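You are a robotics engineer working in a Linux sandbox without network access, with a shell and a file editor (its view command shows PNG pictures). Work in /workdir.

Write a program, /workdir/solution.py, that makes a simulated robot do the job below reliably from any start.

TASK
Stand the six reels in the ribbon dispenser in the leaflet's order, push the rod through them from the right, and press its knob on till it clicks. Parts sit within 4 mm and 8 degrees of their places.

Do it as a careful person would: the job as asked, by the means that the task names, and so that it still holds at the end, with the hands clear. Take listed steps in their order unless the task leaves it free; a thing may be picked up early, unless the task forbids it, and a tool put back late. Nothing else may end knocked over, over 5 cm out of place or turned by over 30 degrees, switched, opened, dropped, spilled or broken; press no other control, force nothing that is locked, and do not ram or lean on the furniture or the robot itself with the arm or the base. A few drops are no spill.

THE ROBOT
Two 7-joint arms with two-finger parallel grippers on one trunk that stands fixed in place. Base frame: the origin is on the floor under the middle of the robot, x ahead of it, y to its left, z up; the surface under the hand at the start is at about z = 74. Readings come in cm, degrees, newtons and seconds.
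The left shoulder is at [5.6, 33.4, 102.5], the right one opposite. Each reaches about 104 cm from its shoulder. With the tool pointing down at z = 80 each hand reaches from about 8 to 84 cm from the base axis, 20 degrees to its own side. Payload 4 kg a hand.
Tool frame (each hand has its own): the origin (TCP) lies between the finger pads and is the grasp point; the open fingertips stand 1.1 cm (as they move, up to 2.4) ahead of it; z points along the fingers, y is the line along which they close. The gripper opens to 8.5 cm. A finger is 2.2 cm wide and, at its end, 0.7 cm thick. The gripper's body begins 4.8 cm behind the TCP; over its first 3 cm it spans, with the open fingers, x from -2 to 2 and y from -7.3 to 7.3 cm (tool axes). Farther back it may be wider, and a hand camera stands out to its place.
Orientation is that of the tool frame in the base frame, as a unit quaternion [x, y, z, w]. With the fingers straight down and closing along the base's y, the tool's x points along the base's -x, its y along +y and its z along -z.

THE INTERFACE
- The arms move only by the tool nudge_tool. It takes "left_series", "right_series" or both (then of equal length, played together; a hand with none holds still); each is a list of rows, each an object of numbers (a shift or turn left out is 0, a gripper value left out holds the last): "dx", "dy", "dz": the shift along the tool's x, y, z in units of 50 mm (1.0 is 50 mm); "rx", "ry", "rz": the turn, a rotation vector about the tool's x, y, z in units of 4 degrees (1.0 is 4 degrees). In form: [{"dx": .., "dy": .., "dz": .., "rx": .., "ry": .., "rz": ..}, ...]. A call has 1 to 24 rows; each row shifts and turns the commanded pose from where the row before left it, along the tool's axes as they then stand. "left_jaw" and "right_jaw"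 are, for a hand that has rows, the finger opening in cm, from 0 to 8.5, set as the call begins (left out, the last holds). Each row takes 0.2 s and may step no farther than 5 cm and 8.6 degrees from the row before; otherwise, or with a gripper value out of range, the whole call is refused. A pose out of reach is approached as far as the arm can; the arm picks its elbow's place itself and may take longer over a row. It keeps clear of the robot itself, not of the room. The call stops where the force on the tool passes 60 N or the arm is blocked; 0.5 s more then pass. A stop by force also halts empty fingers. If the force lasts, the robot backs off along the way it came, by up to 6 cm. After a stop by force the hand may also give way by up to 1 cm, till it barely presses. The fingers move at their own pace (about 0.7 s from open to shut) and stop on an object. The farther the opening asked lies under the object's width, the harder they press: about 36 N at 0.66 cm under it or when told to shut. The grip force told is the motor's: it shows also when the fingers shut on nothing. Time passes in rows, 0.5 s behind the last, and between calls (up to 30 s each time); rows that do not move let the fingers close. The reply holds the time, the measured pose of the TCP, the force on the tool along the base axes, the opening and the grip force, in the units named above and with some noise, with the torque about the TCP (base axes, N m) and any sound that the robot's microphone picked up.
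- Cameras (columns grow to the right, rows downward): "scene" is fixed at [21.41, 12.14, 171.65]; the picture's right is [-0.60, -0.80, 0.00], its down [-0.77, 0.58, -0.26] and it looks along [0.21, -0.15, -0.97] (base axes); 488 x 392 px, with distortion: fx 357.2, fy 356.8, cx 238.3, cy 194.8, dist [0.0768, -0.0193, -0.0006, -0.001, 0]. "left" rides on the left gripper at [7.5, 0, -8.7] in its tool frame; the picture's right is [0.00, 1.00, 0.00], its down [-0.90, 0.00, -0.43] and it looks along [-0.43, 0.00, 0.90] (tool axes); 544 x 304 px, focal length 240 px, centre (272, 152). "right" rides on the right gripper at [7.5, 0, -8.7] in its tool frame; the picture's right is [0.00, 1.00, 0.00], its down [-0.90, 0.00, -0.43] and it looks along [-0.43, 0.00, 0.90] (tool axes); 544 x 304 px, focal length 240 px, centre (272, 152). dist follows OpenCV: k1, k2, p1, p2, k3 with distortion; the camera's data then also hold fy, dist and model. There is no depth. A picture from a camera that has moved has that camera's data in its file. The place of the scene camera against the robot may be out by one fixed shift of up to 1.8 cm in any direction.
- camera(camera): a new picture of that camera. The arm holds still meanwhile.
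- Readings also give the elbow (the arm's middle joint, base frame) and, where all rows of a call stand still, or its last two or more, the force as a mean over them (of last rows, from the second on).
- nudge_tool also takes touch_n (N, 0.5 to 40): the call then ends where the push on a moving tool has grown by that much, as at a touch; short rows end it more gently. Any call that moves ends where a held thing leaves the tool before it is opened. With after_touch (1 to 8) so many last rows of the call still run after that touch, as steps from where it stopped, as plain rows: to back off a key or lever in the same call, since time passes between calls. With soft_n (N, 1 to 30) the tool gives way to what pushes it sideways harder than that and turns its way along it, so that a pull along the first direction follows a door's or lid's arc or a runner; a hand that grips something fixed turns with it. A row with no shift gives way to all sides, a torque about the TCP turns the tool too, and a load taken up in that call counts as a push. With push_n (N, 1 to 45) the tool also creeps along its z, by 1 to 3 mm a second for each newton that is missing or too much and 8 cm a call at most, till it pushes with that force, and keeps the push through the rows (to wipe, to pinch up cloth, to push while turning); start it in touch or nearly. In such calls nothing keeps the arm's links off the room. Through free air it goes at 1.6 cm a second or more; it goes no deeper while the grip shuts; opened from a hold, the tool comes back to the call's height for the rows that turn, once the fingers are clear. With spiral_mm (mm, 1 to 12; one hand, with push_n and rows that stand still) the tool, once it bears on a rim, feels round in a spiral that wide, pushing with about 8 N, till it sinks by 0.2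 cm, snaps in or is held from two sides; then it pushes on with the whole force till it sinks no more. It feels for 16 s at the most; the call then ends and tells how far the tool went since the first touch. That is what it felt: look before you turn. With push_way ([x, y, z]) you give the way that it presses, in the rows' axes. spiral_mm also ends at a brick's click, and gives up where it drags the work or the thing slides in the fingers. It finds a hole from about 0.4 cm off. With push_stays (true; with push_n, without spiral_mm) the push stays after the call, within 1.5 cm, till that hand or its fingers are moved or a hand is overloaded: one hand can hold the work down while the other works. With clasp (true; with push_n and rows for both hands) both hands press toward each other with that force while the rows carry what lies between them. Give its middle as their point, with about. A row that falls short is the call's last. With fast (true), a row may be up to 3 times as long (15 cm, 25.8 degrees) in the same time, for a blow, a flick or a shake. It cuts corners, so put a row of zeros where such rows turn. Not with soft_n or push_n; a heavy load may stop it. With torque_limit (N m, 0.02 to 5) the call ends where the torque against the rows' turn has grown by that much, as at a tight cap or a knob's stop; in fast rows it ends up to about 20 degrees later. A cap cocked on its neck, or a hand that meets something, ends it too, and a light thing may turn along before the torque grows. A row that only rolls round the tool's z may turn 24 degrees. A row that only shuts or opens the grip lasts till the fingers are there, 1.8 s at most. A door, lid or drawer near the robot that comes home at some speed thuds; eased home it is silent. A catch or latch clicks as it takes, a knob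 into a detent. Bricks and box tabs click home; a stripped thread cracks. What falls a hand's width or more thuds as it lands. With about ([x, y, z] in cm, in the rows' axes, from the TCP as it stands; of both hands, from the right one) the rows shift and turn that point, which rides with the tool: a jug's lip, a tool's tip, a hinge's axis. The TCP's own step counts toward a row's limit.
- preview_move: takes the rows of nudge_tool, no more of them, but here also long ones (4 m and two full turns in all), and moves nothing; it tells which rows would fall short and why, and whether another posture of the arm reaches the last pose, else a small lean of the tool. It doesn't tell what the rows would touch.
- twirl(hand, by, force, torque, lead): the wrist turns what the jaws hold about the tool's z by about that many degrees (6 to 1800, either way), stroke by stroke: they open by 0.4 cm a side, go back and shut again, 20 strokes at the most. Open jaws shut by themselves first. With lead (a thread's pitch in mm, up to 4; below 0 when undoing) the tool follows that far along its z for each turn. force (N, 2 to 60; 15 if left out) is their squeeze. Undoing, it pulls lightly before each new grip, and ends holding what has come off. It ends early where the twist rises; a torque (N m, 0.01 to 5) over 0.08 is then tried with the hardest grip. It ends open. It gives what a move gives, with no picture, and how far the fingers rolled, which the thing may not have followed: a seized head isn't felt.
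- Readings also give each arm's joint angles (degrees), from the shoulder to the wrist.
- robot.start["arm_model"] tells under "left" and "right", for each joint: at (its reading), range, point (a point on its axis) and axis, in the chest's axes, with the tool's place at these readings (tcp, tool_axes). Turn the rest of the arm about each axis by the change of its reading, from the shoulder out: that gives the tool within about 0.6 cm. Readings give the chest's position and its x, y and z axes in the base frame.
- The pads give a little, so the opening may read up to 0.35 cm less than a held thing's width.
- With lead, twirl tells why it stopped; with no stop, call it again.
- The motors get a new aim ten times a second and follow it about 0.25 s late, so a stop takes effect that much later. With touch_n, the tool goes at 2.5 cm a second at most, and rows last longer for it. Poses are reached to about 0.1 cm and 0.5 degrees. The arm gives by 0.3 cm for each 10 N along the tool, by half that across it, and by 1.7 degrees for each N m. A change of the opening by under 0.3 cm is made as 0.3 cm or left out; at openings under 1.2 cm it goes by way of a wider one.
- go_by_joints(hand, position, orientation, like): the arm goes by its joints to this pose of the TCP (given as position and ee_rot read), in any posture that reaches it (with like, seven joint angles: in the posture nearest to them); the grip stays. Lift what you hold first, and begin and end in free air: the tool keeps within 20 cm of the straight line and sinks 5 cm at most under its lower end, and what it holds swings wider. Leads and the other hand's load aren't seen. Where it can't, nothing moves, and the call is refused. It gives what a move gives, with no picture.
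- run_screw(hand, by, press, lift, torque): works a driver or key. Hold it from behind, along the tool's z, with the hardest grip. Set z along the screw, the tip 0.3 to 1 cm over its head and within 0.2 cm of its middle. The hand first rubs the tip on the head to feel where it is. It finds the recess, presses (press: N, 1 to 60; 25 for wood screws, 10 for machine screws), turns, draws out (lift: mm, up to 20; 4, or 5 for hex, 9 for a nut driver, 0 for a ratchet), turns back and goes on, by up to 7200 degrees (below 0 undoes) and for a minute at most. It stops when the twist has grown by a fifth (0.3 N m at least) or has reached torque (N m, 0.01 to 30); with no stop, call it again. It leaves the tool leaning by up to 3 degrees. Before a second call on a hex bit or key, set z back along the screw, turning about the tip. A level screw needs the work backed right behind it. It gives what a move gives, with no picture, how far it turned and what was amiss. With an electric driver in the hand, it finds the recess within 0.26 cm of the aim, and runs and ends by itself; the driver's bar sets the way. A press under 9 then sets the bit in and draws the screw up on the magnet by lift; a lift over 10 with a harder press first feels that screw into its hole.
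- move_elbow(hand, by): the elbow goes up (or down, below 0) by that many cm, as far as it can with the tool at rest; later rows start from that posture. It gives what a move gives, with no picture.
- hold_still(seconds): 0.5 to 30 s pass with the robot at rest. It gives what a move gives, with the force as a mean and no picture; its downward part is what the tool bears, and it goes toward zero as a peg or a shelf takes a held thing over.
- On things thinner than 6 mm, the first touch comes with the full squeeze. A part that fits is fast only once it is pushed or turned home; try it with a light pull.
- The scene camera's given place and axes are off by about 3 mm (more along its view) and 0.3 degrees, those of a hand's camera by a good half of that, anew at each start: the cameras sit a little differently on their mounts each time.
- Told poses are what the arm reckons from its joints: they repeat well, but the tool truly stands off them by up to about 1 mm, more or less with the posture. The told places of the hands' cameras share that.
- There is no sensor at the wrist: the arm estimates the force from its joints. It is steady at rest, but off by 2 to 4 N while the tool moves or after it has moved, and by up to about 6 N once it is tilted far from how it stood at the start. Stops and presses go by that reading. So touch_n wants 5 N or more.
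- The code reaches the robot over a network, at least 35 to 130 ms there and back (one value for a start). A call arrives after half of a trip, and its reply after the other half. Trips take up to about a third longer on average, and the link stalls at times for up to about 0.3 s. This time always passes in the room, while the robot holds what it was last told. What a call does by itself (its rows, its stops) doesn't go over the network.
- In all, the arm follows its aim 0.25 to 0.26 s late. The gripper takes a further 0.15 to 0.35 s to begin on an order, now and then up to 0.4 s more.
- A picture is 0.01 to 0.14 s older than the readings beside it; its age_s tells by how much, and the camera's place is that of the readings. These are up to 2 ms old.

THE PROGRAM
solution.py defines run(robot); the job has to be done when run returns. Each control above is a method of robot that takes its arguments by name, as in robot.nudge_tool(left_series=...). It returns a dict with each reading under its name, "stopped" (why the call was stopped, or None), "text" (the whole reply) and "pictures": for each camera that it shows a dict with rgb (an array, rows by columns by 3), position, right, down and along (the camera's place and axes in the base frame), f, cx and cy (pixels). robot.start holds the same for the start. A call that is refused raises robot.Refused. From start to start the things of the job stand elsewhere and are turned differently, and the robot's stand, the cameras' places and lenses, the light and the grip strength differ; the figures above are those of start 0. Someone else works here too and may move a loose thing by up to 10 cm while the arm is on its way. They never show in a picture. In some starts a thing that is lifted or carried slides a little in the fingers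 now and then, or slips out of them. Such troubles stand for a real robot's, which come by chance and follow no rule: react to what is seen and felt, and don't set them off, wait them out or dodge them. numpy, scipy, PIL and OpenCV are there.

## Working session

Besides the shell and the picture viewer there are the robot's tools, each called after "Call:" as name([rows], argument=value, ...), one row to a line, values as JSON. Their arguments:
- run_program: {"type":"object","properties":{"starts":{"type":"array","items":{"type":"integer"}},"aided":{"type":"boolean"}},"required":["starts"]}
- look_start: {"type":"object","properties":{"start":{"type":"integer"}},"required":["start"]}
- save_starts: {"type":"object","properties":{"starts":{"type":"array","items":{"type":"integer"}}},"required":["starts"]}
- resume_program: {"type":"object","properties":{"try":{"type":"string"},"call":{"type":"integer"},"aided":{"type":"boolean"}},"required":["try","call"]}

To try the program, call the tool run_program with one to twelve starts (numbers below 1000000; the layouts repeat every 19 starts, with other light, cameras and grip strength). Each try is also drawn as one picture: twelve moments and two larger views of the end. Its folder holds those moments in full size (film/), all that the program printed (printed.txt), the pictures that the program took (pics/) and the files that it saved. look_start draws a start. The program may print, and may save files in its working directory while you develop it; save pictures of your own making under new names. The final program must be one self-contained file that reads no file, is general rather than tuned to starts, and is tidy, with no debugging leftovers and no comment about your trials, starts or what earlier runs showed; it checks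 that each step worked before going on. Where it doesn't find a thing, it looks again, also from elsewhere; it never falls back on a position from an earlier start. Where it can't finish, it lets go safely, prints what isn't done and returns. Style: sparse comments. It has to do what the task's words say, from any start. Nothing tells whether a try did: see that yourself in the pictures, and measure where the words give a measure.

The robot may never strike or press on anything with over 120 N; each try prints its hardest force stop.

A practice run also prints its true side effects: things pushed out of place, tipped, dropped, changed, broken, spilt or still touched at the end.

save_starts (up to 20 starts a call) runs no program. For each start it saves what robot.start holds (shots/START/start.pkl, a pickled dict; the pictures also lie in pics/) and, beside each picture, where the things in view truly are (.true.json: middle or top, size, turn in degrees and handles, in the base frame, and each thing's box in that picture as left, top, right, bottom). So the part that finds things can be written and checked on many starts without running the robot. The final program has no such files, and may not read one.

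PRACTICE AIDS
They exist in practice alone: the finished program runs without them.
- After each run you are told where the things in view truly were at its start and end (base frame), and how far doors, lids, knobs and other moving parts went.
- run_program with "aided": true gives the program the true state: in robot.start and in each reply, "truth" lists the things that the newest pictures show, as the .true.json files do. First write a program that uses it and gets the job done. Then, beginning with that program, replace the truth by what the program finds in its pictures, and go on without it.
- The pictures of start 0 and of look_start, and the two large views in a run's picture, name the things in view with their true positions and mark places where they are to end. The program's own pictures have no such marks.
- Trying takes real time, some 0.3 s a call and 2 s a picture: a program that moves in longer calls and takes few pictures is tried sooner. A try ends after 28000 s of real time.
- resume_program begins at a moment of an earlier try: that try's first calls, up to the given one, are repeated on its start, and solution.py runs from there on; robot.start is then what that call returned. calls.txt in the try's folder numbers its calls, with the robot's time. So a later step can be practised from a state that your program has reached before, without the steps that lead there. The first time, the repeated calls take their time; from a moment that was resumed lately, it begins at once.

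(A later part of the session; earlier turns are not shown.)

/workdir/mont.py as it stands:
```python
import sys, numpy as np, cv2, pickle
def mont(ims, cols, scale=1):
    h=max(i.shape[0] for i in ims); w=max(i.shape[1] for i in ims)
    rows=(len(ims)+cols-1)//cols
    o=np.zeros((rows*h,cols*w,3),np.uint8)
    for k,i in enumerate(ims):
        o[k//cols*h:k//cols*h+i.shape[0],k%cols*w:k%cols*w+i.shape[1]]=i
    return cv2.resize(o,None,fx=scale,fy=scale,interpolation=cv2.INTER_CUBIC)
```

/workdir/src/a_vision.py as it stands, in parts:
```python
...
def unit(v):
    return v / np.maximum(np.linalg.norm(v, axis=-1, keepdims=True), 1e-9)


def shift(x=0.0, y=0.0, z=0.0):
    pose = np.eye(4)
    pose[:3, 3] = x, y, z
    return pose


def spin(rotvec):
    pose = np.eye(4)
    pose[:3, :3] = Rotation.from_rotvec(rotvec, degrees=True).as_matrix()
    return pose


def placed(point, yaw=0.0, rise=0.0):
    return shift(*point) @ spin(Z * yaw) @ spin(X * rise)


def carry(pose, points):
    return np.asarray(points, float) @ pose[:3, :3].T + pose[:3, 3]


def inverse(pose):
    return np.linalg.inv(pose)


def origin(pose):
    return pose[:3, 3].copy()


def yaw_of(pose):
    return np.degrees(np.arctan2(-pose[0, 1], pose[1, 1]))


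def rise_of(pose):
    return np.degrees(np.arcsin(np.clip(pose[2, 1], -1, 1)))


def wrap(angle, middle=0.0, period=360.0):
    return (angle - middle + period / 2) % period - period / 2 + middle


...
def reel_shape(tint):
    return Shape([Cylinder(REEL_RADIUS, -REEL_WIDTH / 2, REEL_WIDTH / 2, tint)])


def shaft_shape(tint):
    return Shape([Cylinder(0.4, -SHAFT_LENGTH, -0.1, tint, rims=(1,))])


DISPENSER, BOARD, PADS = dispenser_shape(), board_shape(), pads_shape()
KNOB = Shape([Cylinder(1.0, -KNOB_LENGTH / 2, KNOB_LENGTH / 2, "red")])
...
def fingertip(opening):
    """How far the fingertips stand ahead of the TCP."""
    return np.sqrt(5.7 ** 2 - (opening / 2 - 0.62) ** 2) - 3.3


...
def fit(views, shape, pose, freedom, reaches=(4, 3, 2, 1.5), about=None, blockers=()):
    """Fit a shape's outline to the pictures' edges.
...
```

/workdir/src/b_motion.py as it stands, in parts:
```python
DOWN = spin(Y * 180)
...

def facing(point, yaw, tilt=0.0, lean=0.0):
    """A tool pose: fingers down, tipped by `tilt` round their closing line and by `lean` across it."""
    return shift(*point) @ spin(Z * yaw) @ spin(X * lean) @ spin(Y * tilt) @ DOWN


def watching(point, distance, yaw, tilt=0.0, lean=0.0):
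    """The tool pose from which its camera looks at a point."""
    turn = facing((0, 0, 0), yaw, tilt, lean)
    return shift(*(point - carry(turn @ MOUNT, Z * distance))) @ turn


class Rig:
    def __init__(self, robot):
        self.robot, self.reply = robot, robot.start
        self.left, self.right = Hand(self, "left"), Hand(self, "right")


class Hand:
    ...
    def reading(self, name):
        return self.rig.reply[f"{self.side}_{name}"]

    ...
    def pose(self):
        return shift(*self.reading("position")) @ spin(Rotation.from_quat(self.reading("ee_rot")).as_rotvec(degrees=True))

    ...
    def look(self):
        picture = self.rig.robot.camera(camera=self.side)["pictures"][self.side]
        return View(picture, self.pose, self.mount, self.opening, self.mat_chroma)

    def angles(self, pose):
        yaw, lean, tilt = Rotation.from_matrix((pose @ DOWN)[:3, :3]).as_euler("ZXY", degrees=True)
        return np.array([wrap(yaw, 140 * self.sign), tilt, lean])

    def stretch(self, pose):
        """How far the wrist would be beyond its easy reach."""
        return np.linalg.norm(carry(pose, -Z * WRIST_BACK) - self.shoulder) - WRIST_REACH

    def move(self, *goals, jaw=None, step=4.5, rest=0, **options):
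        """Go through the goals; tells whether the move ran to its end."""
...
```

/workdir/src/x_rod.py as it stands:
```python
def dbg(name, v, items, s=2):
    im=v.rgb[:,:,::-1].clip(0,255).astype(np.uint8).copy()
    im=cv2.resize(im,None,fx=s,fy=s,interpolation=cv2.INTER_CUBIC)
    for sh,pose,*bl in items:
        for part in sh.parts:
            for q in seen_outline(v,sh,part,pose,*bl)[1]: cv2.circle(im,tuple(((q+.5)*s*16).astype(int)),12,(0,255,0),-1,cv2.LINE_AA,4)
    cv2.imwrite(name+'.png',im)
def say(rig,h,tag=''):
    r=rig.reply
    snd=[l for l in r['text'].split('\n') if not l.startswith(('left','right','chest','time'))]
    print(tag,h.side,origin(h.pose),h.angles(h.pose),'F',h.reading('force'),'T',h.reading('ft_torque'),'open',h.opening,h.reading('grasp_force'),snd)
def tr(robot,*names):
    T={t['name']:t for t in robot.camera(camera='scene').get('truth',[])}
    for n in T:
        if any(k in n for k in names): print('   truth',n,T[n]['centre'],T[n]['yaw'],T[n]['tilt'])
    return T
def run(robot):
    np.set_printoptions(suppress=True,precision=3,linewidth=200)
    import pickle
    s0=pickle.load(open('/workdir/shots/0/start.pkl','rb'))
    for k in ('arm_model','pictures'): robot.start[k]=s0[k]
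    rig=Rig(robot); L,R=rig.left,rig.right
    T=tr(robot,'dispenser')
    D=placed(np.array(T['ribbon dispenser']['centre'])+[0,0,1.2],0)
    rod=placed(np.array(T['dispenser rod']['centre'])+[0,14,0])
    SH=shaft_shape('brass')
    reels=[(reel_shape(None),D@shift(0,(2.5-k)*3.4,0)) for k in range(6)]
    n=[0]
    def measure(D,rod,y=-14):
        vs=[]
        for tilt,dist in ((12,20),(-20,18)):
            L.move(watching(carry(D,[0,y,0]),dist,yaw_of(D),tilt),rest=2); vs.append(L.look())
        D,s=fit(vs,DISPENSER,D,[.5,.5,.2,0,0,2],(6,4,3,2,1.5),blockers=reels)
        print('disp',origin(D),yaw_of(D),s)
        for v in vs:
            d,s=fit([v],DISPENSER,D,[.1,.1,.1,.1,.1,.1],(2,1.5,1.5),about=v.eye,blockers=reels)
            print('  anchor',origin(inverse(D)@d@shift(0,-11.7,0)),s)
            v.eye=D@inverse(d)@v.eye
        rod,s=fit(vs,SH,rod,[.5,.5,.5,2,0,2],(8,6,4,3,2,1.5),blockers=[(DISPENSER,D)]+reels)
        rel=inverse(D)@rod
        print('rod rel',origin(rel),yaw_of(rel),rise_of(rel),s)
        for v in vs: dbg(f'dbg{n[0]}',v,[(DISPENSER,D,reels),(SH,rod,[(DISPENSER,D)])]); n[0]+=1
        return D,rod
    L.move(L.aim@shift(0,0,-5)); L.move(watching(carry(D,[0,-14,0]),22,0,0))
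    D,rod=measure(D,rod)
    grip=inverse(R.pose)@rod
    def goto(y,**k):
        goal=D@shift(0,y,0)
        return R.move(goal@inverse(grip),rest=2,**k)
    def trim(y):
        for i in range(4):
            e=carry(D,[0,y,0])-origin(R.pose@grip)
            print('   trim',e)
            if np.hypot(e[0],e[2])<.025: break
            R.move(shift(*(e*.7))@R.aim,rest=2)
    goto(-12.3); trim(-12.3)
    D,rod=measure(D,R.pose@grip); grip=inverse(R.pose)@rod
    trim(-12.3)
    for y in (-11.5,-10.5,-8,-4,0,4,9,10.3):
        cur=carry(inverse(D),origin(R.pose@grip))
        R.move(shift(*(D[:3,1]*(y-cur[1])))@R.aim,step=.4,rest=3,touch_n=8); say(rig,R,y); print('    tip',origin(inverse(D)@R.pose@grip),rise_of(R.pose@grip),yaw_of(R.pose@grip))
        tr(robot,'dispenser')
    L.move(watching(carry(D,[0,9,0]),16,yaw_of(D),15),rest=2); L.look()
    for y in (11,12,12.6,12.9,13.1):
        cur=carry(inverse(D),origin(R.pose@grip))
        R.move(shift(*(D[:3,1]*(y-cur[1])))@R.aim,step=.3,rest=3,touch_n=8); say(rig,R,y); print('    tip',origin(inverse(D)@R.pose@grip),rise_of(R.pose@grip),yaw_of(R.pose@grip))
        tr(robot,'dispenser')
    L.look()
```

```bash
cd /workdir && python3 - <<'EOF'
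s=open('src/b_motion.py').read()
a=s.index('def facing'); b=s.index('class Rig')
s=s[:a]+'''def facing(point, yaw, pitch=0.0, lean=0.0):
    """A tool pose: fingers down and rolled by `yaw`, then swung round y by `pitch` and round x by `lean`."""
    return shift(*point) @ spin((lean, pitch, 0)) @ spin(Z * yaw) @ DOWN


'''+s[b:]
a=s.index('    def angles'); b=s.index('    def stretch')
s=s[:a]+'''    def angles(self, pose):
        """The inverse of `facing`, with the yaw inside this wrist's range."""
        swing = unit(np.cross(-Z, pose[:3, 2])) * np.degrees(np.arccos(np.clip(-pose[2, 2], -1, 1)))
        return np.array([wrap(yaw_of(spin(-swing) @ pose), 140 * self.sign), swing[1], swing[0]])

'''+s[b:]
open('src/b_motion.py','w').write(s)
s=open('src/x_rod.py').read()
s=s.replace('''        for tilt,dist in ((12,20),(-20,18)):
            L.move(watching(carry(D,[0,y,0]),dist,yaw_of(D),tilt),rest=2); vs.append(L.look())''','''        for yaw in ((0,180) if L.angles(L.aim)[0]<90 else (180,0)):
            L.move(D@facing([0,y,0],yaw,-15,-10)@shift(0,0,-9),rest=2); vs.append(L.look())''')
s=s.replace("[.5,.5,.2,0,0,2],(6,4,3,2,1.5)","[.3,.3,.1,0,0,1],(3,2,1.5,1.5)").replace("def measure(D,rod,y=-14)","def measure(D,rod,y=-12)")
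s=s.replace("L.move(watching(carry(D,[0,-14,0]),22,0,0))","L.move(D@facing([0,-12,0],0,-15,-10)@shift(0,0,-14))")
s=s.replace("L.move(watching(carry(D,[0,9,0]),16,yaw_of(D),15),rest=2); L.look()","D,rod=measure(D,R.pose@grip,10.5)")
s=s.replace("tr(robot,'dispenser')\n    D,rod","tr(robot,'ribbon','dispenser rod')\n    D,rod")
s=s.replace("(-11.5,-10.5,-8,-4,0,4,9,10.3)","(-10.5,-4,4,10.3)").replace("(11,12,12.6,12.9,13.1)","(12,12.9)")
s=s.replace("        tr(robot,'dispenser')\n","        T=tr(robot,'ribbon','dispenser rod')\n        if abs(T['ribbon dispenser']['centre'][1]+5.5)>.5: return\n")
open('src/x_rod.py','w').write(s)
EOF
cat src/a_vision.py src/b_motion.py src/x_rod.py > solution.py
```

```text
(no output)
```

Call:
resume_program(try="004_start0", call=121, aided=true)

```text
start 0: the program ran to its end; ended at 232 s after 39 calls; force stops 0; side effects: reel rod is still touched; picture: runs/008_start0/film.png
truly, at the start (base frame, cm): ribbon dispenser middle [55.4, -5.5, 77.3], turned -90.0 degrees; white tulle reel middle [37.1, -28.8, 77.3], turned 0.0 degrees; teal tulle reel middle [37.1, 16.0, 77.3], turned 0.0 degrees; yellow satin reel middle [37.1, -34.0, 77.3], turned 0.0 degrees; pink lace reel middle [37.1, 5.6, 77.3], turned 0.0 degrees; brown velvet reel middle [37.1, -23.6, 77.3], turned 0.0 degrees; purple satin reel middle [37.1, 10.8, 77.3], turned 0.0 degrees; dispenser rod middle [44.9, -13.4, 76.6], turned -180.0 degrees; rod knob middle [44.8, 11.0, 76.2], turned 160.0 degrees; reel project board middle [46.4, -9.0, 75.3], turned -90.0 degrees; dispenser leaflet middle [80.2, -8.1, 87.3], turned -92.0 degrees
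truly, at the end (base frame, cm): ribbon dispenser middle [55.4, -5.5, 77.3], turned -90.0 degrees; white tulle reel middle [55.5, 3.0, 78.5], turned 0.0 degrees; teal tulle reel middle [55.6, -0.5, 78.4], turned 0.0 degrees; yellow satin reel middle [55.6, -3.9, 78.5], turned 0.0 degrees; pink lace reel middle [55.5, -7.3, 78.5], turned 0.0 degrees; brown velvet reel middle [55.5, -10.6, 78.5], turned 0.0 degrees; purple satin reel middle [55.5, -14.1, 78.5], turned 0.0 degrees; dispenser rod middle [55.3, -6.7, 78.5], turned 179.0 degrees; rod knob middle [44.8, 11.0, 76.2], turned 160.0 degrees; reel project board middle [46.4, -9.0, 75.3], turned -90.0 degrees; dispenser leaflet middle [80.2, -8.1, 87.3], turned -92.0 degrees
29]
   trim [ 0.048  0.074 -0.019]
disp [55.411 -5.485 78.33 ] -0.016414650929137676 0.7183098591549296
  anchor [  0.004 -11.677   0.011] 0.8355263157894737
  anchor [  0.049 -11.725  -0.06 ] 0.6390243902439025
rod rel [ -0.016 -12.2    -0.033] -0.011861458737948841 0.06995130320661185 0.8881118881118881
   trim [ 0.016 -0.1    0.033]
   trim [ 0.066 -0.01   0.053]
   trim [-0.074 -0.04  -0.007]
   trim [-0.004  0.04  -0.017]
-10.5 right [ 55.37 -43.1   79.38] [-269.668   -0.254   25.164] F [-1.3, -1.0, -1.3] T [0.08, -0.35, -0.2] open 1.76 35.9 []
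    tip [ -0.047 -10.55   -0.003] 0.06995135929680851 -0.028276109705296763
   truth ribbon dispenser [55.4, -5.5, 77.3] -90.0 0
   truth dispenser rod [55.4, -30.2, 78.5] 179.0 90
-4 right [ 55.34 -36.5   79.48] [-269.668   -0.254   25.164] F [0.5, -0.5, 0.8] T [-0.13, -0.1, -0.1] open 1.76 35.8 []
    tip [-0.079 -3.951  0.097] 0.06995135929680851 -0.028276109705296763
   truth ribbon dispenser [55.4, -5.5, 77.3] -90.0 0
   truth dispenser rod [55.4, -23.6, 78.6] 179.0 90
4 right [ 55.33 -28.56  79.42] [-269.668   -0.254   25.164] F [0.1, -1.0, -0.8] T [0.01, -0.25, -0.07] open 1.76 35.9 []
    tip [-0.091  3.989  0.037] 0.06995135929680851 -0.028276109705296763
   truth ribbon dispenser [55.4, -5.5, 77.3] -90.0 0
   truth dispenser rod [55.4, -15.7, 78.5] 179.0 90
10.3 right [ 55.31 -22.19  79.37] [-269.668   -0.254   25.164] F [1.3, -1.4, -0.4] T [0.13, -0.18, -0.05] open 1.76 36.2 []
    tip [-0.113 10.359 -0.013] 0.06995135929680851 -0.028276109705296763
   truth ribbon dispenser [55.4, -5.5, 77.3] -90.0 0
   truth dispenser rod [55.4, -9.3, 78.5] 179.0 90
disp [55.386 -5.493 78.343] 0.008369410159065107 0.6210873146622735
  anchor [ -0.056 -11.766   0.069] 0.746177370030581
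  anchor [ -0.007 -11.662  -0.088] 0.9612676056338029
rod rel [-0.165 10.44   0.16 ] 0.08090348043677235 0.26311620562626087 0.7714285714285715
12 right [ 55.32 -20.51  79.35] [-269.668   -0.254   25.164] F [1.0, -1.3, -1.3] T [0.07, -0.14, -0.06] open 1.76 35.7 []
    tip [-0.073 12.047 -0.045] 0.06995135929680851 -0.028276109705296763
   truth ribbon dispenser [55.4, -5.5, 77.3] -90.0 0
   truth dispenser rod [55.4, -7.6, 78.5] 179.0 90
12.9 right [ 55.32 -19.64  79.41] [-269.668   -0.254   25.164] F [1.1, -0.8, -0.3] T [-0.03, -0.18, 0.05] open 1.76 35.7 []
    tip [-0.073 12.917  0.015] 0.06995135929680851 -0.028276109705296763
   truth ribbon dispenser [55.4, -5.5, 77.3] -90.0 0
   truth dispenser rod [55.3, -6.7, 78.5] 179.0 90
```

```bash
cd /workdir && head -12 runs/008_start0/printed.txt | cut -c1-200; tail -3 runs/008_start0/calls.txt; python3 -c "
import cv2
from mont import mont
cv2.imwrite('pics/m1.png',mont([cv2.imread(f'runs/008_start0/dbg{k}.png') for k in range(2,6)],2,.85))"
```

```text
   truth ribbon dispenser [55.4, -5.5, 77.3] -90.0 0
   truth dispenser rod [55.4, -32.1, 78.5] 179.0 90
   truth dispenser leaflet [80.2, -8.1, 87.3] -92.0 0
disp [55.391 -5.497 78.374] 0.003998333385649454 0.7030812324929971
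  anchor [  0.019 -11.723  -0.033] 0.6305418719211823
  anchor [  0.003 -11.659   0.007] 0.8181818181818182
rod rel [  0.016 -12.571  -0.098] -0.0017675780652245795 -0.24584771149675616 0.8881118881118881
   trim [-0.022 -0.016 -0.039]
   trim [-0.012 -0.016 -0.029]
   trim [-0.022 -0.016 -0.029]
   trim [ 0.048  0.074 -0.019]
disp [55.411 -5.485 78.33 ] -0.016414650929137676 0.7183098591549296
158 232.2 s nudge_tool
159 232.2 s camera
160 232.3 s camera
```

View /workdir/pics/m1.png

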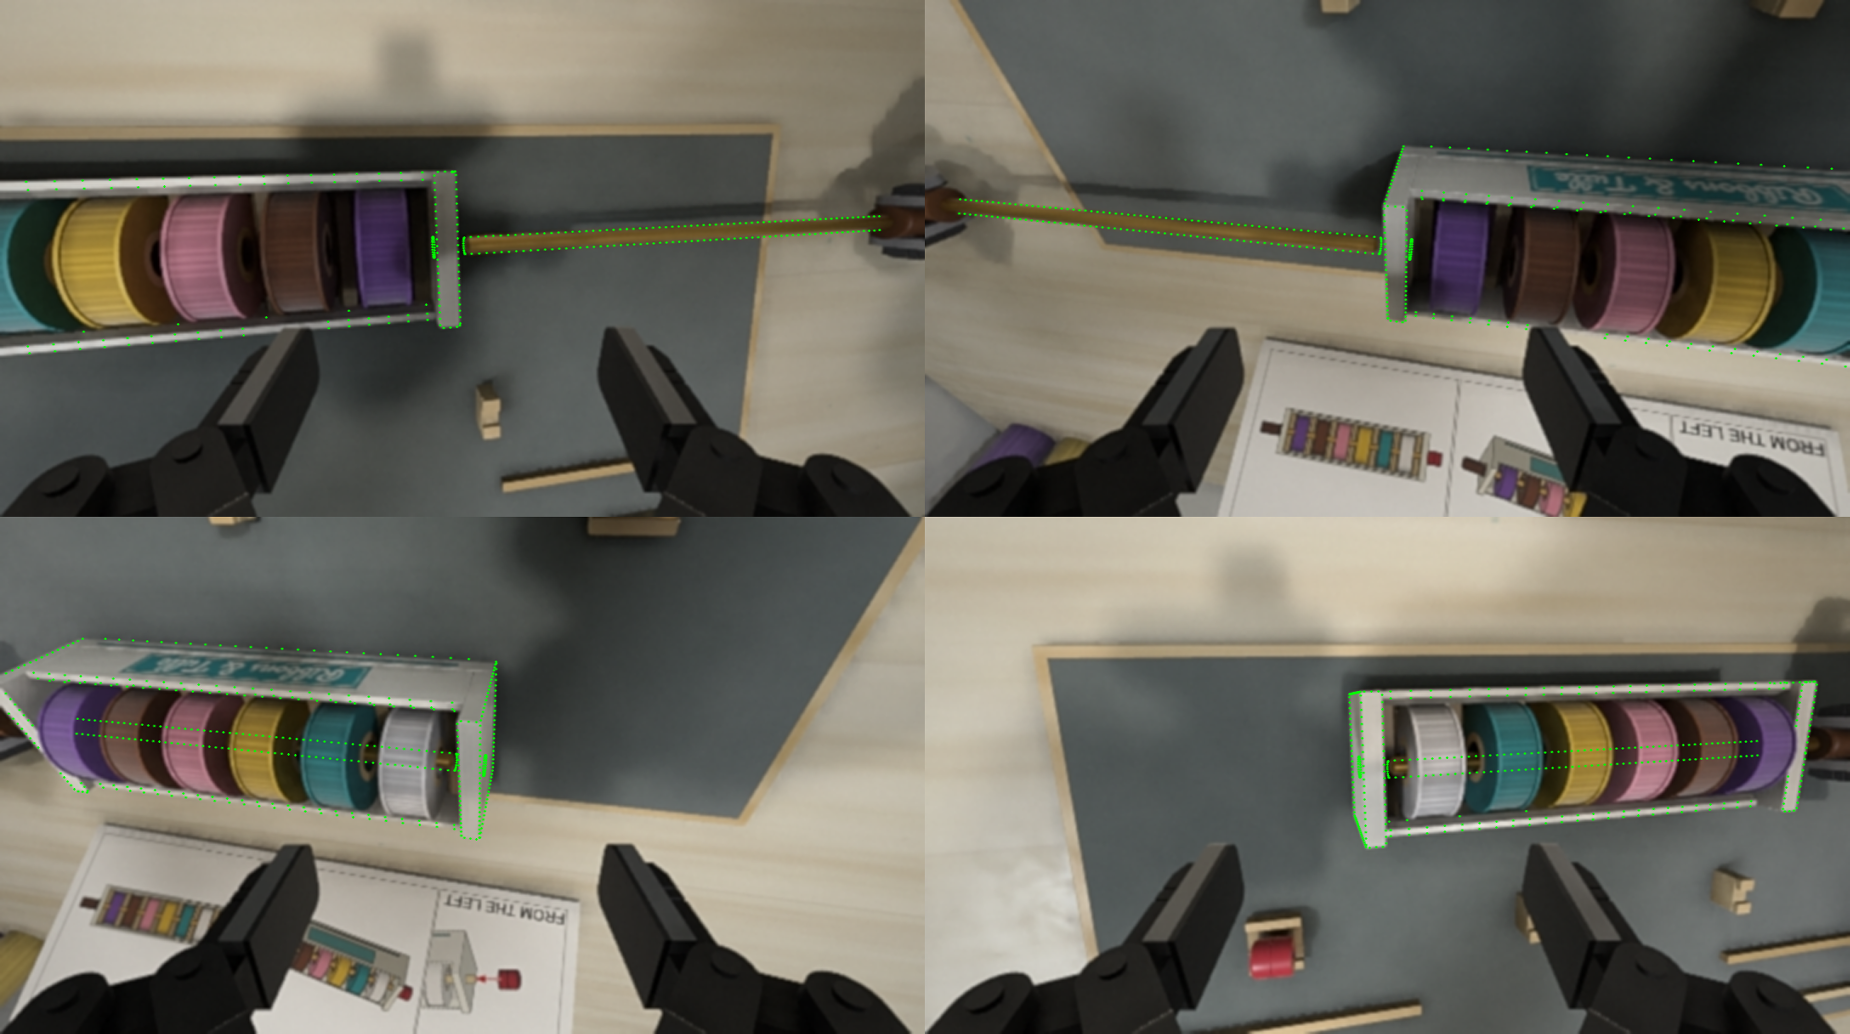

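```bash
cd /workdir && python3 - <<'EOF'
s=open('src/x_rod.py').read()
s=s[:s.index("    T=tr(robot,'dispenser')")]+'''    D=placed([55.4,-5.5,78.4],0)
    reels=[(reel_shape(None),D@shift(0,(2.5-k)*3.4,0)) for k in range(6)]
    K=placed([44.8,11,76.2])
    vs=[]
    L.move(L.aim@shift(0,0,-4))
    for yaw,pitch,lean,d in ((90,0,0,8),(180,0,0,6),(180,-25,0,6),(270,0,0,6),(270,0,-25,6)):
        L.move(K@facing([0,0,0],yaw,pitch,lean)@shift(0,0,-d),rest=2); vs.append(L.look())
    K,s=fit(vs,KNOB,K,[.3,.3,.2,0,0,3]); print('knob',origin(K),yaw_of(K),s)
    for k,v in enumerate(vs): 
        dbg(f'k{k}',v,[(KNOB,K)],3); print(origin(fit([v],KNOB,K,[.3,.3,.3,0,0,3])[0]))
    G=K@facing([0,.4,0],270,0,0)@shift(0,0,-(fingertip(2)-.45))
    L.move(G@shift(0,0,-3),jaw=3.2); L.move(G,step=.5,touch_n=8,rest=2); say(rig,L,'down'); print(origin(G))
    L.look()
    L.move(jaw=0); say(rig,L,'shut')
    L.move(shift(0,0,6)@L.aim,step=1.5,rest=2); say(rig,L,'up')
    grip=inverse(G)@K
    v=L.look(); k,s=fit([v],KNOB,L.pose@grip,[.2,.2,.2,3,0,3]); print('in hand',origin(inverse(L.pose@grip)@k),yaw_of(k),rise_of(k),s); dbg('k5',v,[(KNOB,k)],3)
    tr(robot,'knob')
    L.move(D@shift(0,18,3)@inverse(grip),D@shift(0,17,0)@inverse(grip),rest=2)
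    v=L.look(); d,s=fit([v],DISPENSER,D,[.2,.2,.2,0,0,.5],(3,2,1.5,1.5),blockers=reels+[(KNOB,L.pose@grip)]); print('disp',origin(d),yaw_of(d),s); dbg('k6',v,[(DISPENSER,d,reels),(KNOB,L.pose@grip),(shaft_shape('brass'),d@shift(0,12.9,0),[(DISPENSER,d)])],3)
    D=d
    L.move(D@shift(0,14.4,0)@inverse(grip),rest=2)
    for i in range(3):
        e=carry(D,[0,14.4,0])-origin(L.pose@grip); print('trim',e)
        if np.hypot(e[0],e[2])<.03: break
        L.move(shift(*(e*.7))@L.aim,rest=2)
    L.look()
    for i in range(10):
        L.move(shift(0,-.25,0)@L.aim,rest=3); say(rig,L,'push'); print('    ',origin(inverse(D)@L.pose@grip),'right',origin(R.pose),R.reading('force'))
        if i%3==0: tr(robot,'knob','dispenser rod','ribbon')
        if L.reading('force')[1]>35: break
    L.look()
    tr(robot,'knob','dispenser rod','ribbon')
'''
open('src/x_knob.py','w').write(s)
EOF
cat src/a_vision.py src/b_motion.py src/x_knob.py > solution.py
```

```text
(no output)
```

Call:
resume_program(try="008_start0", call=158, aided=true)

```text
start 0: the program ran to its end; ended at 278 s after 41 calls; force stops 0; side effects: reel rod is still touched; reel knob is still touched; picture: runs/009_start0/film.png
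truly, at the start (base frame, cm): ribbon dispenser middle [55.4, -5.5, 77.3], turned -90.0 degrees; white tulle reel middle [37.1, -28.8, 77.3], turned 0.0 degrees; teal tulle reel middle [37.1, 16.0, 77.3], turned 0.0 degrees; yellow satin reel middle [37.1, -34.0, 77.3], turned 0.0 degrees; pink lace reel middle [37.1, 5.6, 77.3], turned 0.0 degrees; brown velvet reel middle [37.1, -23.6, 77.3], turned 0.0 degrees; purple satin reel middle [37.1, 10.8, 77.3], turned 0.0 degrees; dispenser rod middle [44.9, -13.4, 76.6], turned -180.0 degrees; rod knob middle [44.8, 11.0, 76.2], turned 160.0 degrees; reel project board middle [46.4, -9.0, 75.3], turned -90.0 degrees; dispenser leaflet middle [80.2, -8.1, 87.3], turned -92.0 degrees
truly, at the end (base frame, cm): ribbon dispenser middle [55.4, -5.8, 77.3], turned -90.0 degrees; white tulle reel middle [55.6, 2.8, 78.5], turned 0.0 degrees; teal tulle reel middle [55.6, -0.8, 78.4], turned 0.0 degrees; yellow satin reel middle [55.6, -4.1, 78.5], turned 0.0 degrees; pink lace reel middle [55.5, -7.5, 78.5], turned 0.0 degrees; brown velvet reel middle [55.6, -10.9, 78.5], turned 0.0 degrees; purple satin reel middle [55.6, -14.4, 78.4], turned 0.0 degrees; dispenser rod middle [55.4, -7.1, 78.5], turned 179.0 degrees; rod knob middle [55.5, 7.1, 78.5], turned 156.0 degrees; reel project board middle [46.4, -9.0, 75.3], turned -90.0 degrees; dispenser leaflet middle [80.2, -8.1, 87.3], turned -92.0 degrees
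.054] right [ 55.28 -19.64  79.39] [0.0, -2.0, 0.5]
   truth ribbon dispenser [55.4, -5.5, 77.3] -90.0 0
   truth dispenser rod [55.3, -6.8, 78.5] 179.0 90
   truth rod knob [55.3, 8.6, 78.5] 148.0 93
push left [55.29  8.81 80.18] [270.081  -0.081   0.081] F [0.1, 0.9, -0.7] T [-0.06, -0.06, 0.01] open 1.96 35.6 []
     [-0.037 13.901 -0.044] right [ 55.28 -19.64  79.39] [0.0, -2.0, 0.5]
push left [55.29  8.62 80.15] [270.081  -0.081   0.081] F [0.9, 2.3, -1.3] T [0.03, 0.09, -0.04] open 1.96 35.9 []
     [-0.037 13.711 -0.074] right [ 55.28 -19.67  79.4 ] [0.2, -3.3, 0.8]
push left [55.32  8.33 80.14] [270.081  -0.081   0.081] F [0.4, 1.0, -1.2] T [-0.13, 0.04, -0.03] open 1.96 35.7 []
     [-0.007 13.421 -0.084] right [ 55.28 -19.62  79.4 ] [0.2, -2.0, 0.9]
   truth ribbon dispenser [55.4, -5.5, 77.3] -90.0 0
   truth dispenser rod [55.3, -6.7, 78.5] 180.0 90
   truth rod knob [55.4, 7.8, 78.5] 148.0 93
push left [55.28  8.11 80.15] [270.081  -0.081   0.081] F [1.1, 2.7, -1.2] T [-0.44, 0.11, 0.05] open 1.96 35.7 []
     [-0.047 13.201 -0.074] right [ 55.28 -19.64  79.39] [0.2, -2.4, 0.9]
push left [55.31  7.87 80.12] [270.081  -0.081   0.081] F [1.0, 3.8, -0.6] T [-0.42, 0.08, 0.07] open 1.96 35.8 []
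     [-0.018 12.961 -0.104] right [ 55.29 -19.67  79.4 ] [0.2, -3.4, 1.0]
push left [55.34  7.83 80.18] [270.162  -0.162   0.324] F [1.4, 5.9, -0.1] T [-0.28, 0.16, 0.06] open 1.96 35.4 []
     [ 0.016 12.929 -0.046] right [ 55.31 -19.71  79.42] [-0.4, -4.0, 0.9]
   truth ribbon dispenser [55.4, -5.5, 77.3] -90.0 0
   truth dispenser rod [55.4, -6.8, 78.6] 180.0 90
   truth rod knob [55.4, 7.3, 78.5] 151.0 93
push left [55.35  7.81 80.15] [270.324  -0.161   0.487] F [1.2, 8.1, 0.3] T [-0.19, 0.1, 0.1] open 1.96 35.9 []
     [ 0.027 12.914 -0.077] right [ 55.31 -19.71  79.42] [-0.3, -4.2, 0.8]
push left [55.4   7.65 80.1 ] [270.324  -0.079   0.73 ] F [0.3, 9.6, 0.4] T [-0.18, -0.03, 0.07] open 1.96 36.2 []
     [ 0.074 12.763 -0.128] right [ 55.34 -19.86  79.41] [-0.7, -5.5, 1.2]
push left [55.39  7.52 80.1 ] [270.405   0.003   0.81 ] F [1.0, 10.8, 0.3] T [-0.09, 0.1, 0.08] open 1.96 36.2 []
     [ 0.061 12.635 -0.129] right [ 55.33 -19.94  79.4 ] [-0.6, -7.1, 1.1]
   truth ribbon dispenser [55.4, -5.8, 77.3] -90.0 0
   truth dispenser rod [55.4, -7.1, 78.5] 179.0 90
   truth rod knob [55.5, 7.1, 78.5] 155.0 92
   truth ribbon dispenser [55.4, -5.8, 77.3] -90.0 0
   truth dispenser rod [55.4, -7.1, 78.5] 179.0 90
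   truth rod knob [55.5, 7.1, 78.5] 155.0 92
```

```bash
cd /workdir && head -24 runs/009_start0/printed.txt | cut -c1-220; tail -22 runs/009_start0/calls.txt | tr '\n' ';'; python3 -c "
import cv2,glob
from mont import mont
ims=[cv2.imread(f'runs/009_start0/k{k}.png') for k in range(7)]
o=[im[250:750,600:1030] for im in ims[:6]]+[ims[6][400:900,600:1030]]
fs=sorted(glob.glob('runs/009_start0/pics/*left.png'))
o+=[cv2.resize(cv2.imread(f),None,fx=3,fy=3,interpolation=2)[400:900,600:1030] for f in (fs[5],fs[-2],fs[-1])]
cv2.imwrite('pics/m1.png',mont(o,4,1))"
```

```text
knob [44.594 11.13  75.865] 0.042957647818492824 0.313953488372093
[44.644 11.412 75.322]
[44.28  11.171 75.373]
[44.66  11.138 75.372]
[44.634 10.537 75.152]
[44.616 10.177 75.508]
down left [44.54 11.55 77.86] [270.081  -0.081   0.081] F [-0.6, 0.7, 0.4] T [-0.16, -0.18, 0.09] open 3.25 0.0 []
[44.594 11.53  77.802]
shut left [44.55 11.54 77.87] [270.081  -0.081   0.081] F [-0.6, 0.4, 0.6] T [-0.09, -0.15, 0.06] open 1.96 35.5 []
up left [44.52 11.53 83.83] [270.081  -0.081   0.081] F [1.1, 1.7, -1.2] T [-0.31, 0.0, -0.04] open 1.96 36.2 []
in hand [ 0.062  0.009 -0.021] 0.4908941634904757 0.16003630553613216 0.48
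   truth rod knob [44.6, 11.0, 82.2] 148.0 93
disp [55.347 -5.488 78.286] 0.07241950045977326 0.88
trim [ 0.066  0.019 -0.066]
trim [0.056 0.019 0.034]
trim [-0.104  0.029 -0.096]
push left [55.24  9.08 80.17] [270.081  -0.081   0.081] F [-0.1, -0.4, 0.3] T [0.03, -0.17, 0.07] open 1.96 35.9 []
     [-0.086 14.171 -0.054] right [ 55.28 -19.64  79.39] [0.0, -2.0, 0.5]
   truth ribbon dispenser [55.4, -5.5, 77.3] -90.0 0
   truth dispenser rod [55.3, -6.8, 78.5] 179.0 90
   truth rod knob [55.3, 8.6, 78.5] 148.0 93
push left [55.29  8.81 80.18] [270.081  -0.081   0.081] F [0.1, 0.9, -0.7] T [-0.06, -0.06, 0.01] open 1.96 35.6 []
     [-0.037 13.901 -0.044] right [ 55.28 -19.64  79.39] [0.0, -2.0, 0.5]
push left [55.29  8.62 80.15] [270.081  -0.081   0.081] F [0.9, 2.3, -1.3] T [0.03, 0.09, -0.04] open 1.96 35.9 []
178 257.9 s camera;179 259.2 s nudge_tool;180 260.4 s nudge_tool;181 261.6 s nudge_tool;182 262.8 s nudge_tool;183 262.9 s camera;184 264.3 s nudge_tool;185 264.4 s camera;186 265.8 s nudge_tool;187 267.2 s nudge_tool;188 268.6 s nudge_tool;189 268.7 s camera;190 270.1 s nudge_tool;191 271.5 s nudge_tool;192 272.9 s nudge_tool;193 273.0 s camera;194 274.7 s nudge_tool;195 276.1 s nudge_tool;196 277.5 s nudge_tool;197 277.6 s camera;198 277.7 s camera;199 277.9 s camera;
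```

View /workdir/pics/m1.png

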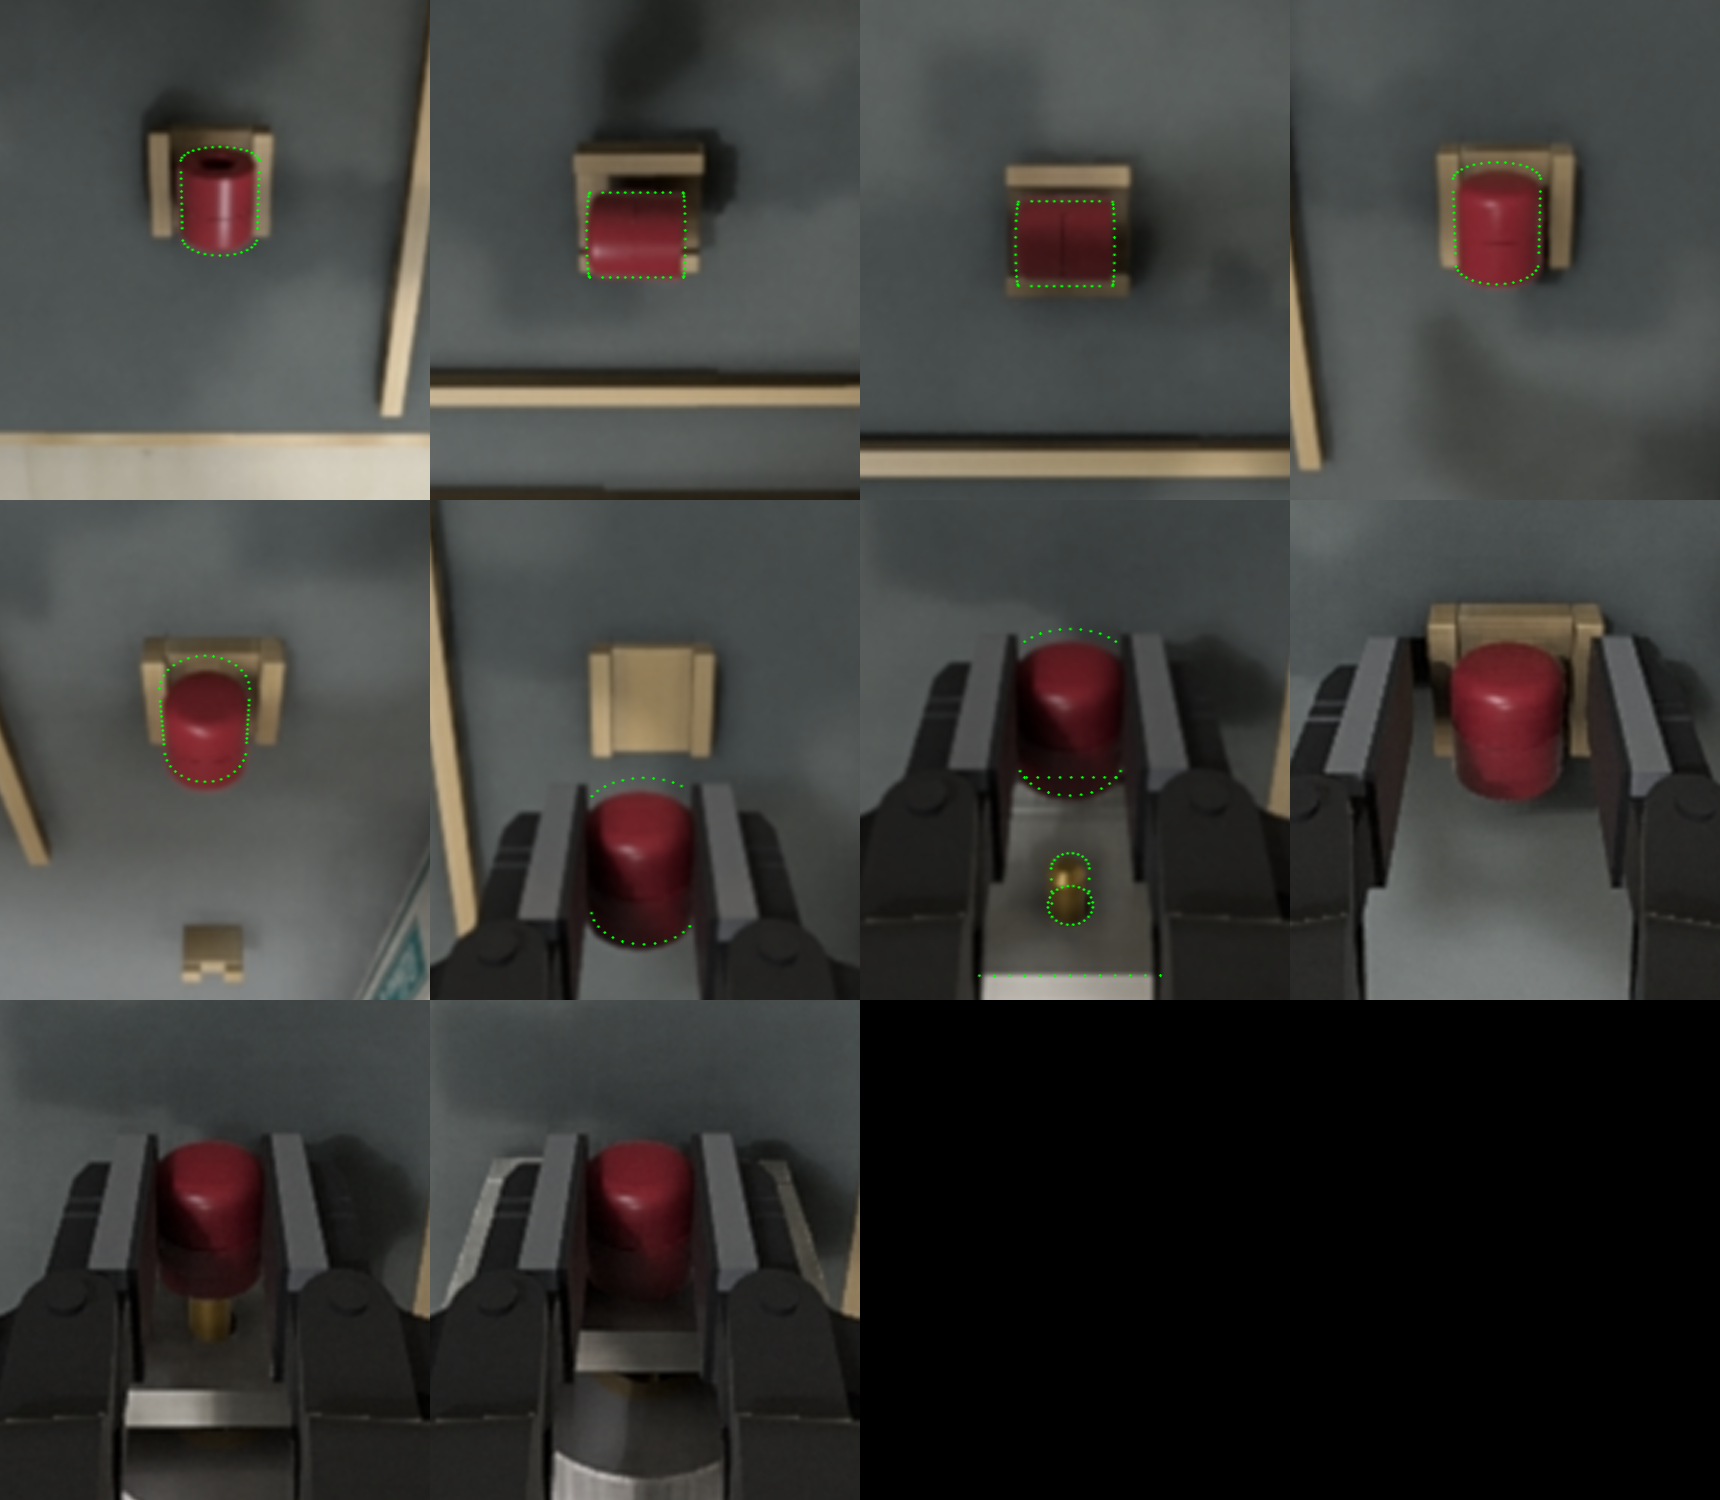

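```bash
cd /workdir && python3 - <<'EOF'
s=open('src/x_rod.py').read()
s=s[:s.index("    T=tr(robot,'dispenser')")]+'''    D=placed([55.4,-5.5,78.4],0)
    for i in range(14):
        L.move(shift(0,-.25,0)@L.aim,rest=3); say(rig,L,'push'); print('    right',origin(R.pose),R.reading('force'))
        if 'click' in rig.reply['text']: print(rig.reply['text'], {k:v for k,v in rig.reply.items() if not k.startswith(('left','right','text','chest'))}); break
        if i%3==0: tr(robot,'knob','dispenser rod','ribbon')
        if L.reading('force')[1]>38: break
    L.look()
    tr(robot,'knob','dispenser rod','ribbon')
    for i in range(20):
        L.move(shift(0,.25,0)@L.aim,rest=3); say(rig,L,'pull'); print('    right',origin(R.pose),R.reading('force'))
        if L.reading('force')[1]<-5: break
    tr(robot,'knob','dispenser rod','ribbon')
    L.move(jaw=3.5); R.move(jaw=3.5)
    L.move(shift(0,2,8)@L.aim); R.move(shift(0,-3,8)@R.aim)
    L.move(D@facing([0,5,0],180,-15,-10)@shift(0,0,-12),jaw=8.5,rest=2); L.look()
    tr(robot,'knob','dispenser rod','ribbon')
'''
open('src/x_knob.py','w').write(s)
EOF
cat src/a_vision.py src/b_motion.py src/x_knob.py > solution.py
```

```text
(no output)
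```

Call:
resume_program(try="009_start0", call=196, aided=true)

```text
start 0: the program ran to its end; ended at 333 s after 47 calls; force stops 0; side effects: none; picture: runs/010_start0/film.png
truly, at the start (base frame, cm): ribbon dispenser middle [55.4, -5.5, 77.3], turned -90.0 degrees; white tulle reel middle [37.1, -28.8, 77.3], turned 0.0 degrees; teal tulle reel middle [37.1, 16.0, 77.3], turned 0.0 degrees; yellow satin reel middle [37.1, -34.0, 77.3], turned 0.0 degrees; pink lace reel middle [37.1, 5.6, 77.3], turned 0.0 degrees; brown velvet reel middle [37.1, -23.6, 77.3], turned 0.0 degrees; purple satin reel middle [37.1, 10.8, 77.3], turned 0.0 degrees; dispenser rod middle [44.9, -13.4, 76.6], turned -180.0 degrees; rod knob middle [44.8, 11.0, 76.2], turned 160.0 degrees; reel project board middle [46.4, -9.0, 75.3], turned -90.0 degrees; dispenser leaflet middle [80.2, -8.1, 87.3], turned -92.0 degrees
truly, at the end (base frame, cm): ribbon dispenser middle [55.4, -5.6, 77.3], turned -90.0 degrees; white tulle reel middle [55.5, 2.9, 78.4], turned 0.0 degrees; teal tulle reel middle [55.5, -0.6, 78.4], turned 0.0 degrees; yellow satin reel middle [55.5, -4.0, 78.4], turned 0.0 degrees; pink lace reel middle [55.5, -7.3, 78.4], turned 0.0 degrees; brown velvet reel middle [55.5, -10.7, 78.4], turned 0.0 degrees; purple satin reel middle [55.5, -14.2, 78.4], turned 0.0 degrees; dispenser rod middle [55.3, -6.8, 78.4], turned -180.0 degrees; rod knob middle [55.3, 7.2, 78.4], turned 180.0 degrees; reel project board middle [46.4, -9.0, 75.3], turned -90.0 degrees; dispenser leaflet middle [80.2, -8.1, 87.3], turned -92.0 degrees
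.52 -21.1   79.41] [-1.6, -20.1, 1.4]
pull left [55.49  6.   80.07] [270.648   0.007   1.297] F [1.7, 16.0, -0.9] T [0.25, 0.16, 0.07] open 1.96 35.2 []
    right [ 55.49 -21.    79.4 ] [-2.3, -18.6, 1.7]
pull left [55.49  6.12 80.03] [270.486  -0.076   1.216] F [2.3, 15.0, -0.7] T [0.13, 0.1, 0.07] open 1.96 35.7 []
    right [ 55.45 -20.9   79.41] [-2.8, -17.6, 1.1]
pull left [55.47  6.22 80.01] [270.486  -0.157   1.135] F [2.9, 13.9, -0.2] T [0.03, 0.19, 0.14] open 1.96 35.5 []
    right [ 55.45 -20.78  79.39] [-2.5, -17.2, 1.5]
pull left [55.45  6.32 80.04] [270.486  -0.077   1.054] F [2.6, 11.9, -0.8] T [0.03, 0.15, 0.07] open 1.96 35.6 []
    right [ 55.44 -20.67  79.39] [-2.1, -16.1, 1.3]
pull left [55.43  6.47 80.05] [270.324   0.002   0.81 ] F [2.1, 8.9, 0.1] T [0.09, 0.1, 0.1] open 1.96 35.4 []
    right [ 55.41 -20.55  79.39] [-2.7, -13.6, 1.1]
pull left [55.35  6.61 80.09] [270.405   0.002   0.648] F [1.7, 7.7, -0.3] T [0.07, -0.05, 0.11] open 1.96 36.1 []
    right [ 55.39 -20.38  79.39] [-1.2, -11.7, 1.1]
pull left [55.31  6.75 80.12] [270.405  -0.079   0.567] F [1.4, 6.0, -0.5] T [0.12, -0.07, 0.1] open 1.96 36.0 []
    right [ 55.37 -20.28  79.42] [-0.9, -10.4, 0.7]
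pull left [55.31  6.83 80.15] [270.324   0.001   0.486] F [1.5, 4.6, -0.7] T [0.11, -0.09, 0.12] open 1.96 36.4 []
    right [ 55.37 -20.19  79.42] [-0.7, -9.1, 1.8]
pull left [55.31  6.95 80.12] [270.162  -0.08    0.405] F [1.2, 3.1, -0.8] T [0.01, -0.11, 0.15] open 1.96 35.7 []
    right [ 55.35 -20.06  79.42] [-0.3, -7.9, 2.2]
pull left [55.29  7.08 80.16] [270.162  -0.081   0.243] F [1.3, 1.6, -0.2] T [0.0, -0.04, 0.13] open 1.96 35.5 []
    right [ 55.33 -19.94  79.43] [-0.3, -6.5, 1.5]
pull left [55.32  7.23 80.18] [270.162  -0.081   0.081] F [0.1, -1.1, -0.5] T [-0.08, -0.11, 0.08] open 1.96 35.9 []
    right [ 55.31 -19.8   79.42] [-0.4, -4.0, 0.4]
pull left [55.25  7.45 80.17] [270.162  -0.081   0.081] F [-0.2, -2.3, -0.8] T [-0.05, -0.14, 0.07] open 1.96 35.8 []
    right [ 55.29 -19.58  79.39] [-0.3, 0.2, 0.1]
pull left [55.23  7.49 80.17] [270.162  -0.081  -0.081] F [0.4, -5.2, -1.6] T [-0.17, -0.13, 0.1] open 1.96 36.2 []
    right [ 55.28 -19.54  79.38] [-0.5, 1.1, 0.4]
   truth ribbon dispenser [55.4, -5.6, 77.3] -90.0 0
   truth dispenser rod [55.3, -6.7, 78.6] -180.0 90
   truth rod knob [55.3, 7.3, 78.6] 179.0 90
   truth ribbon dispenser [55.4, -5.6, 77.3] -90.0 0
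   truth dispenser rod [55.3, -6.8, 78.4] -180.0 90
   truth rod knob [55.3, 7.2, 78.4] 180.0 90
```

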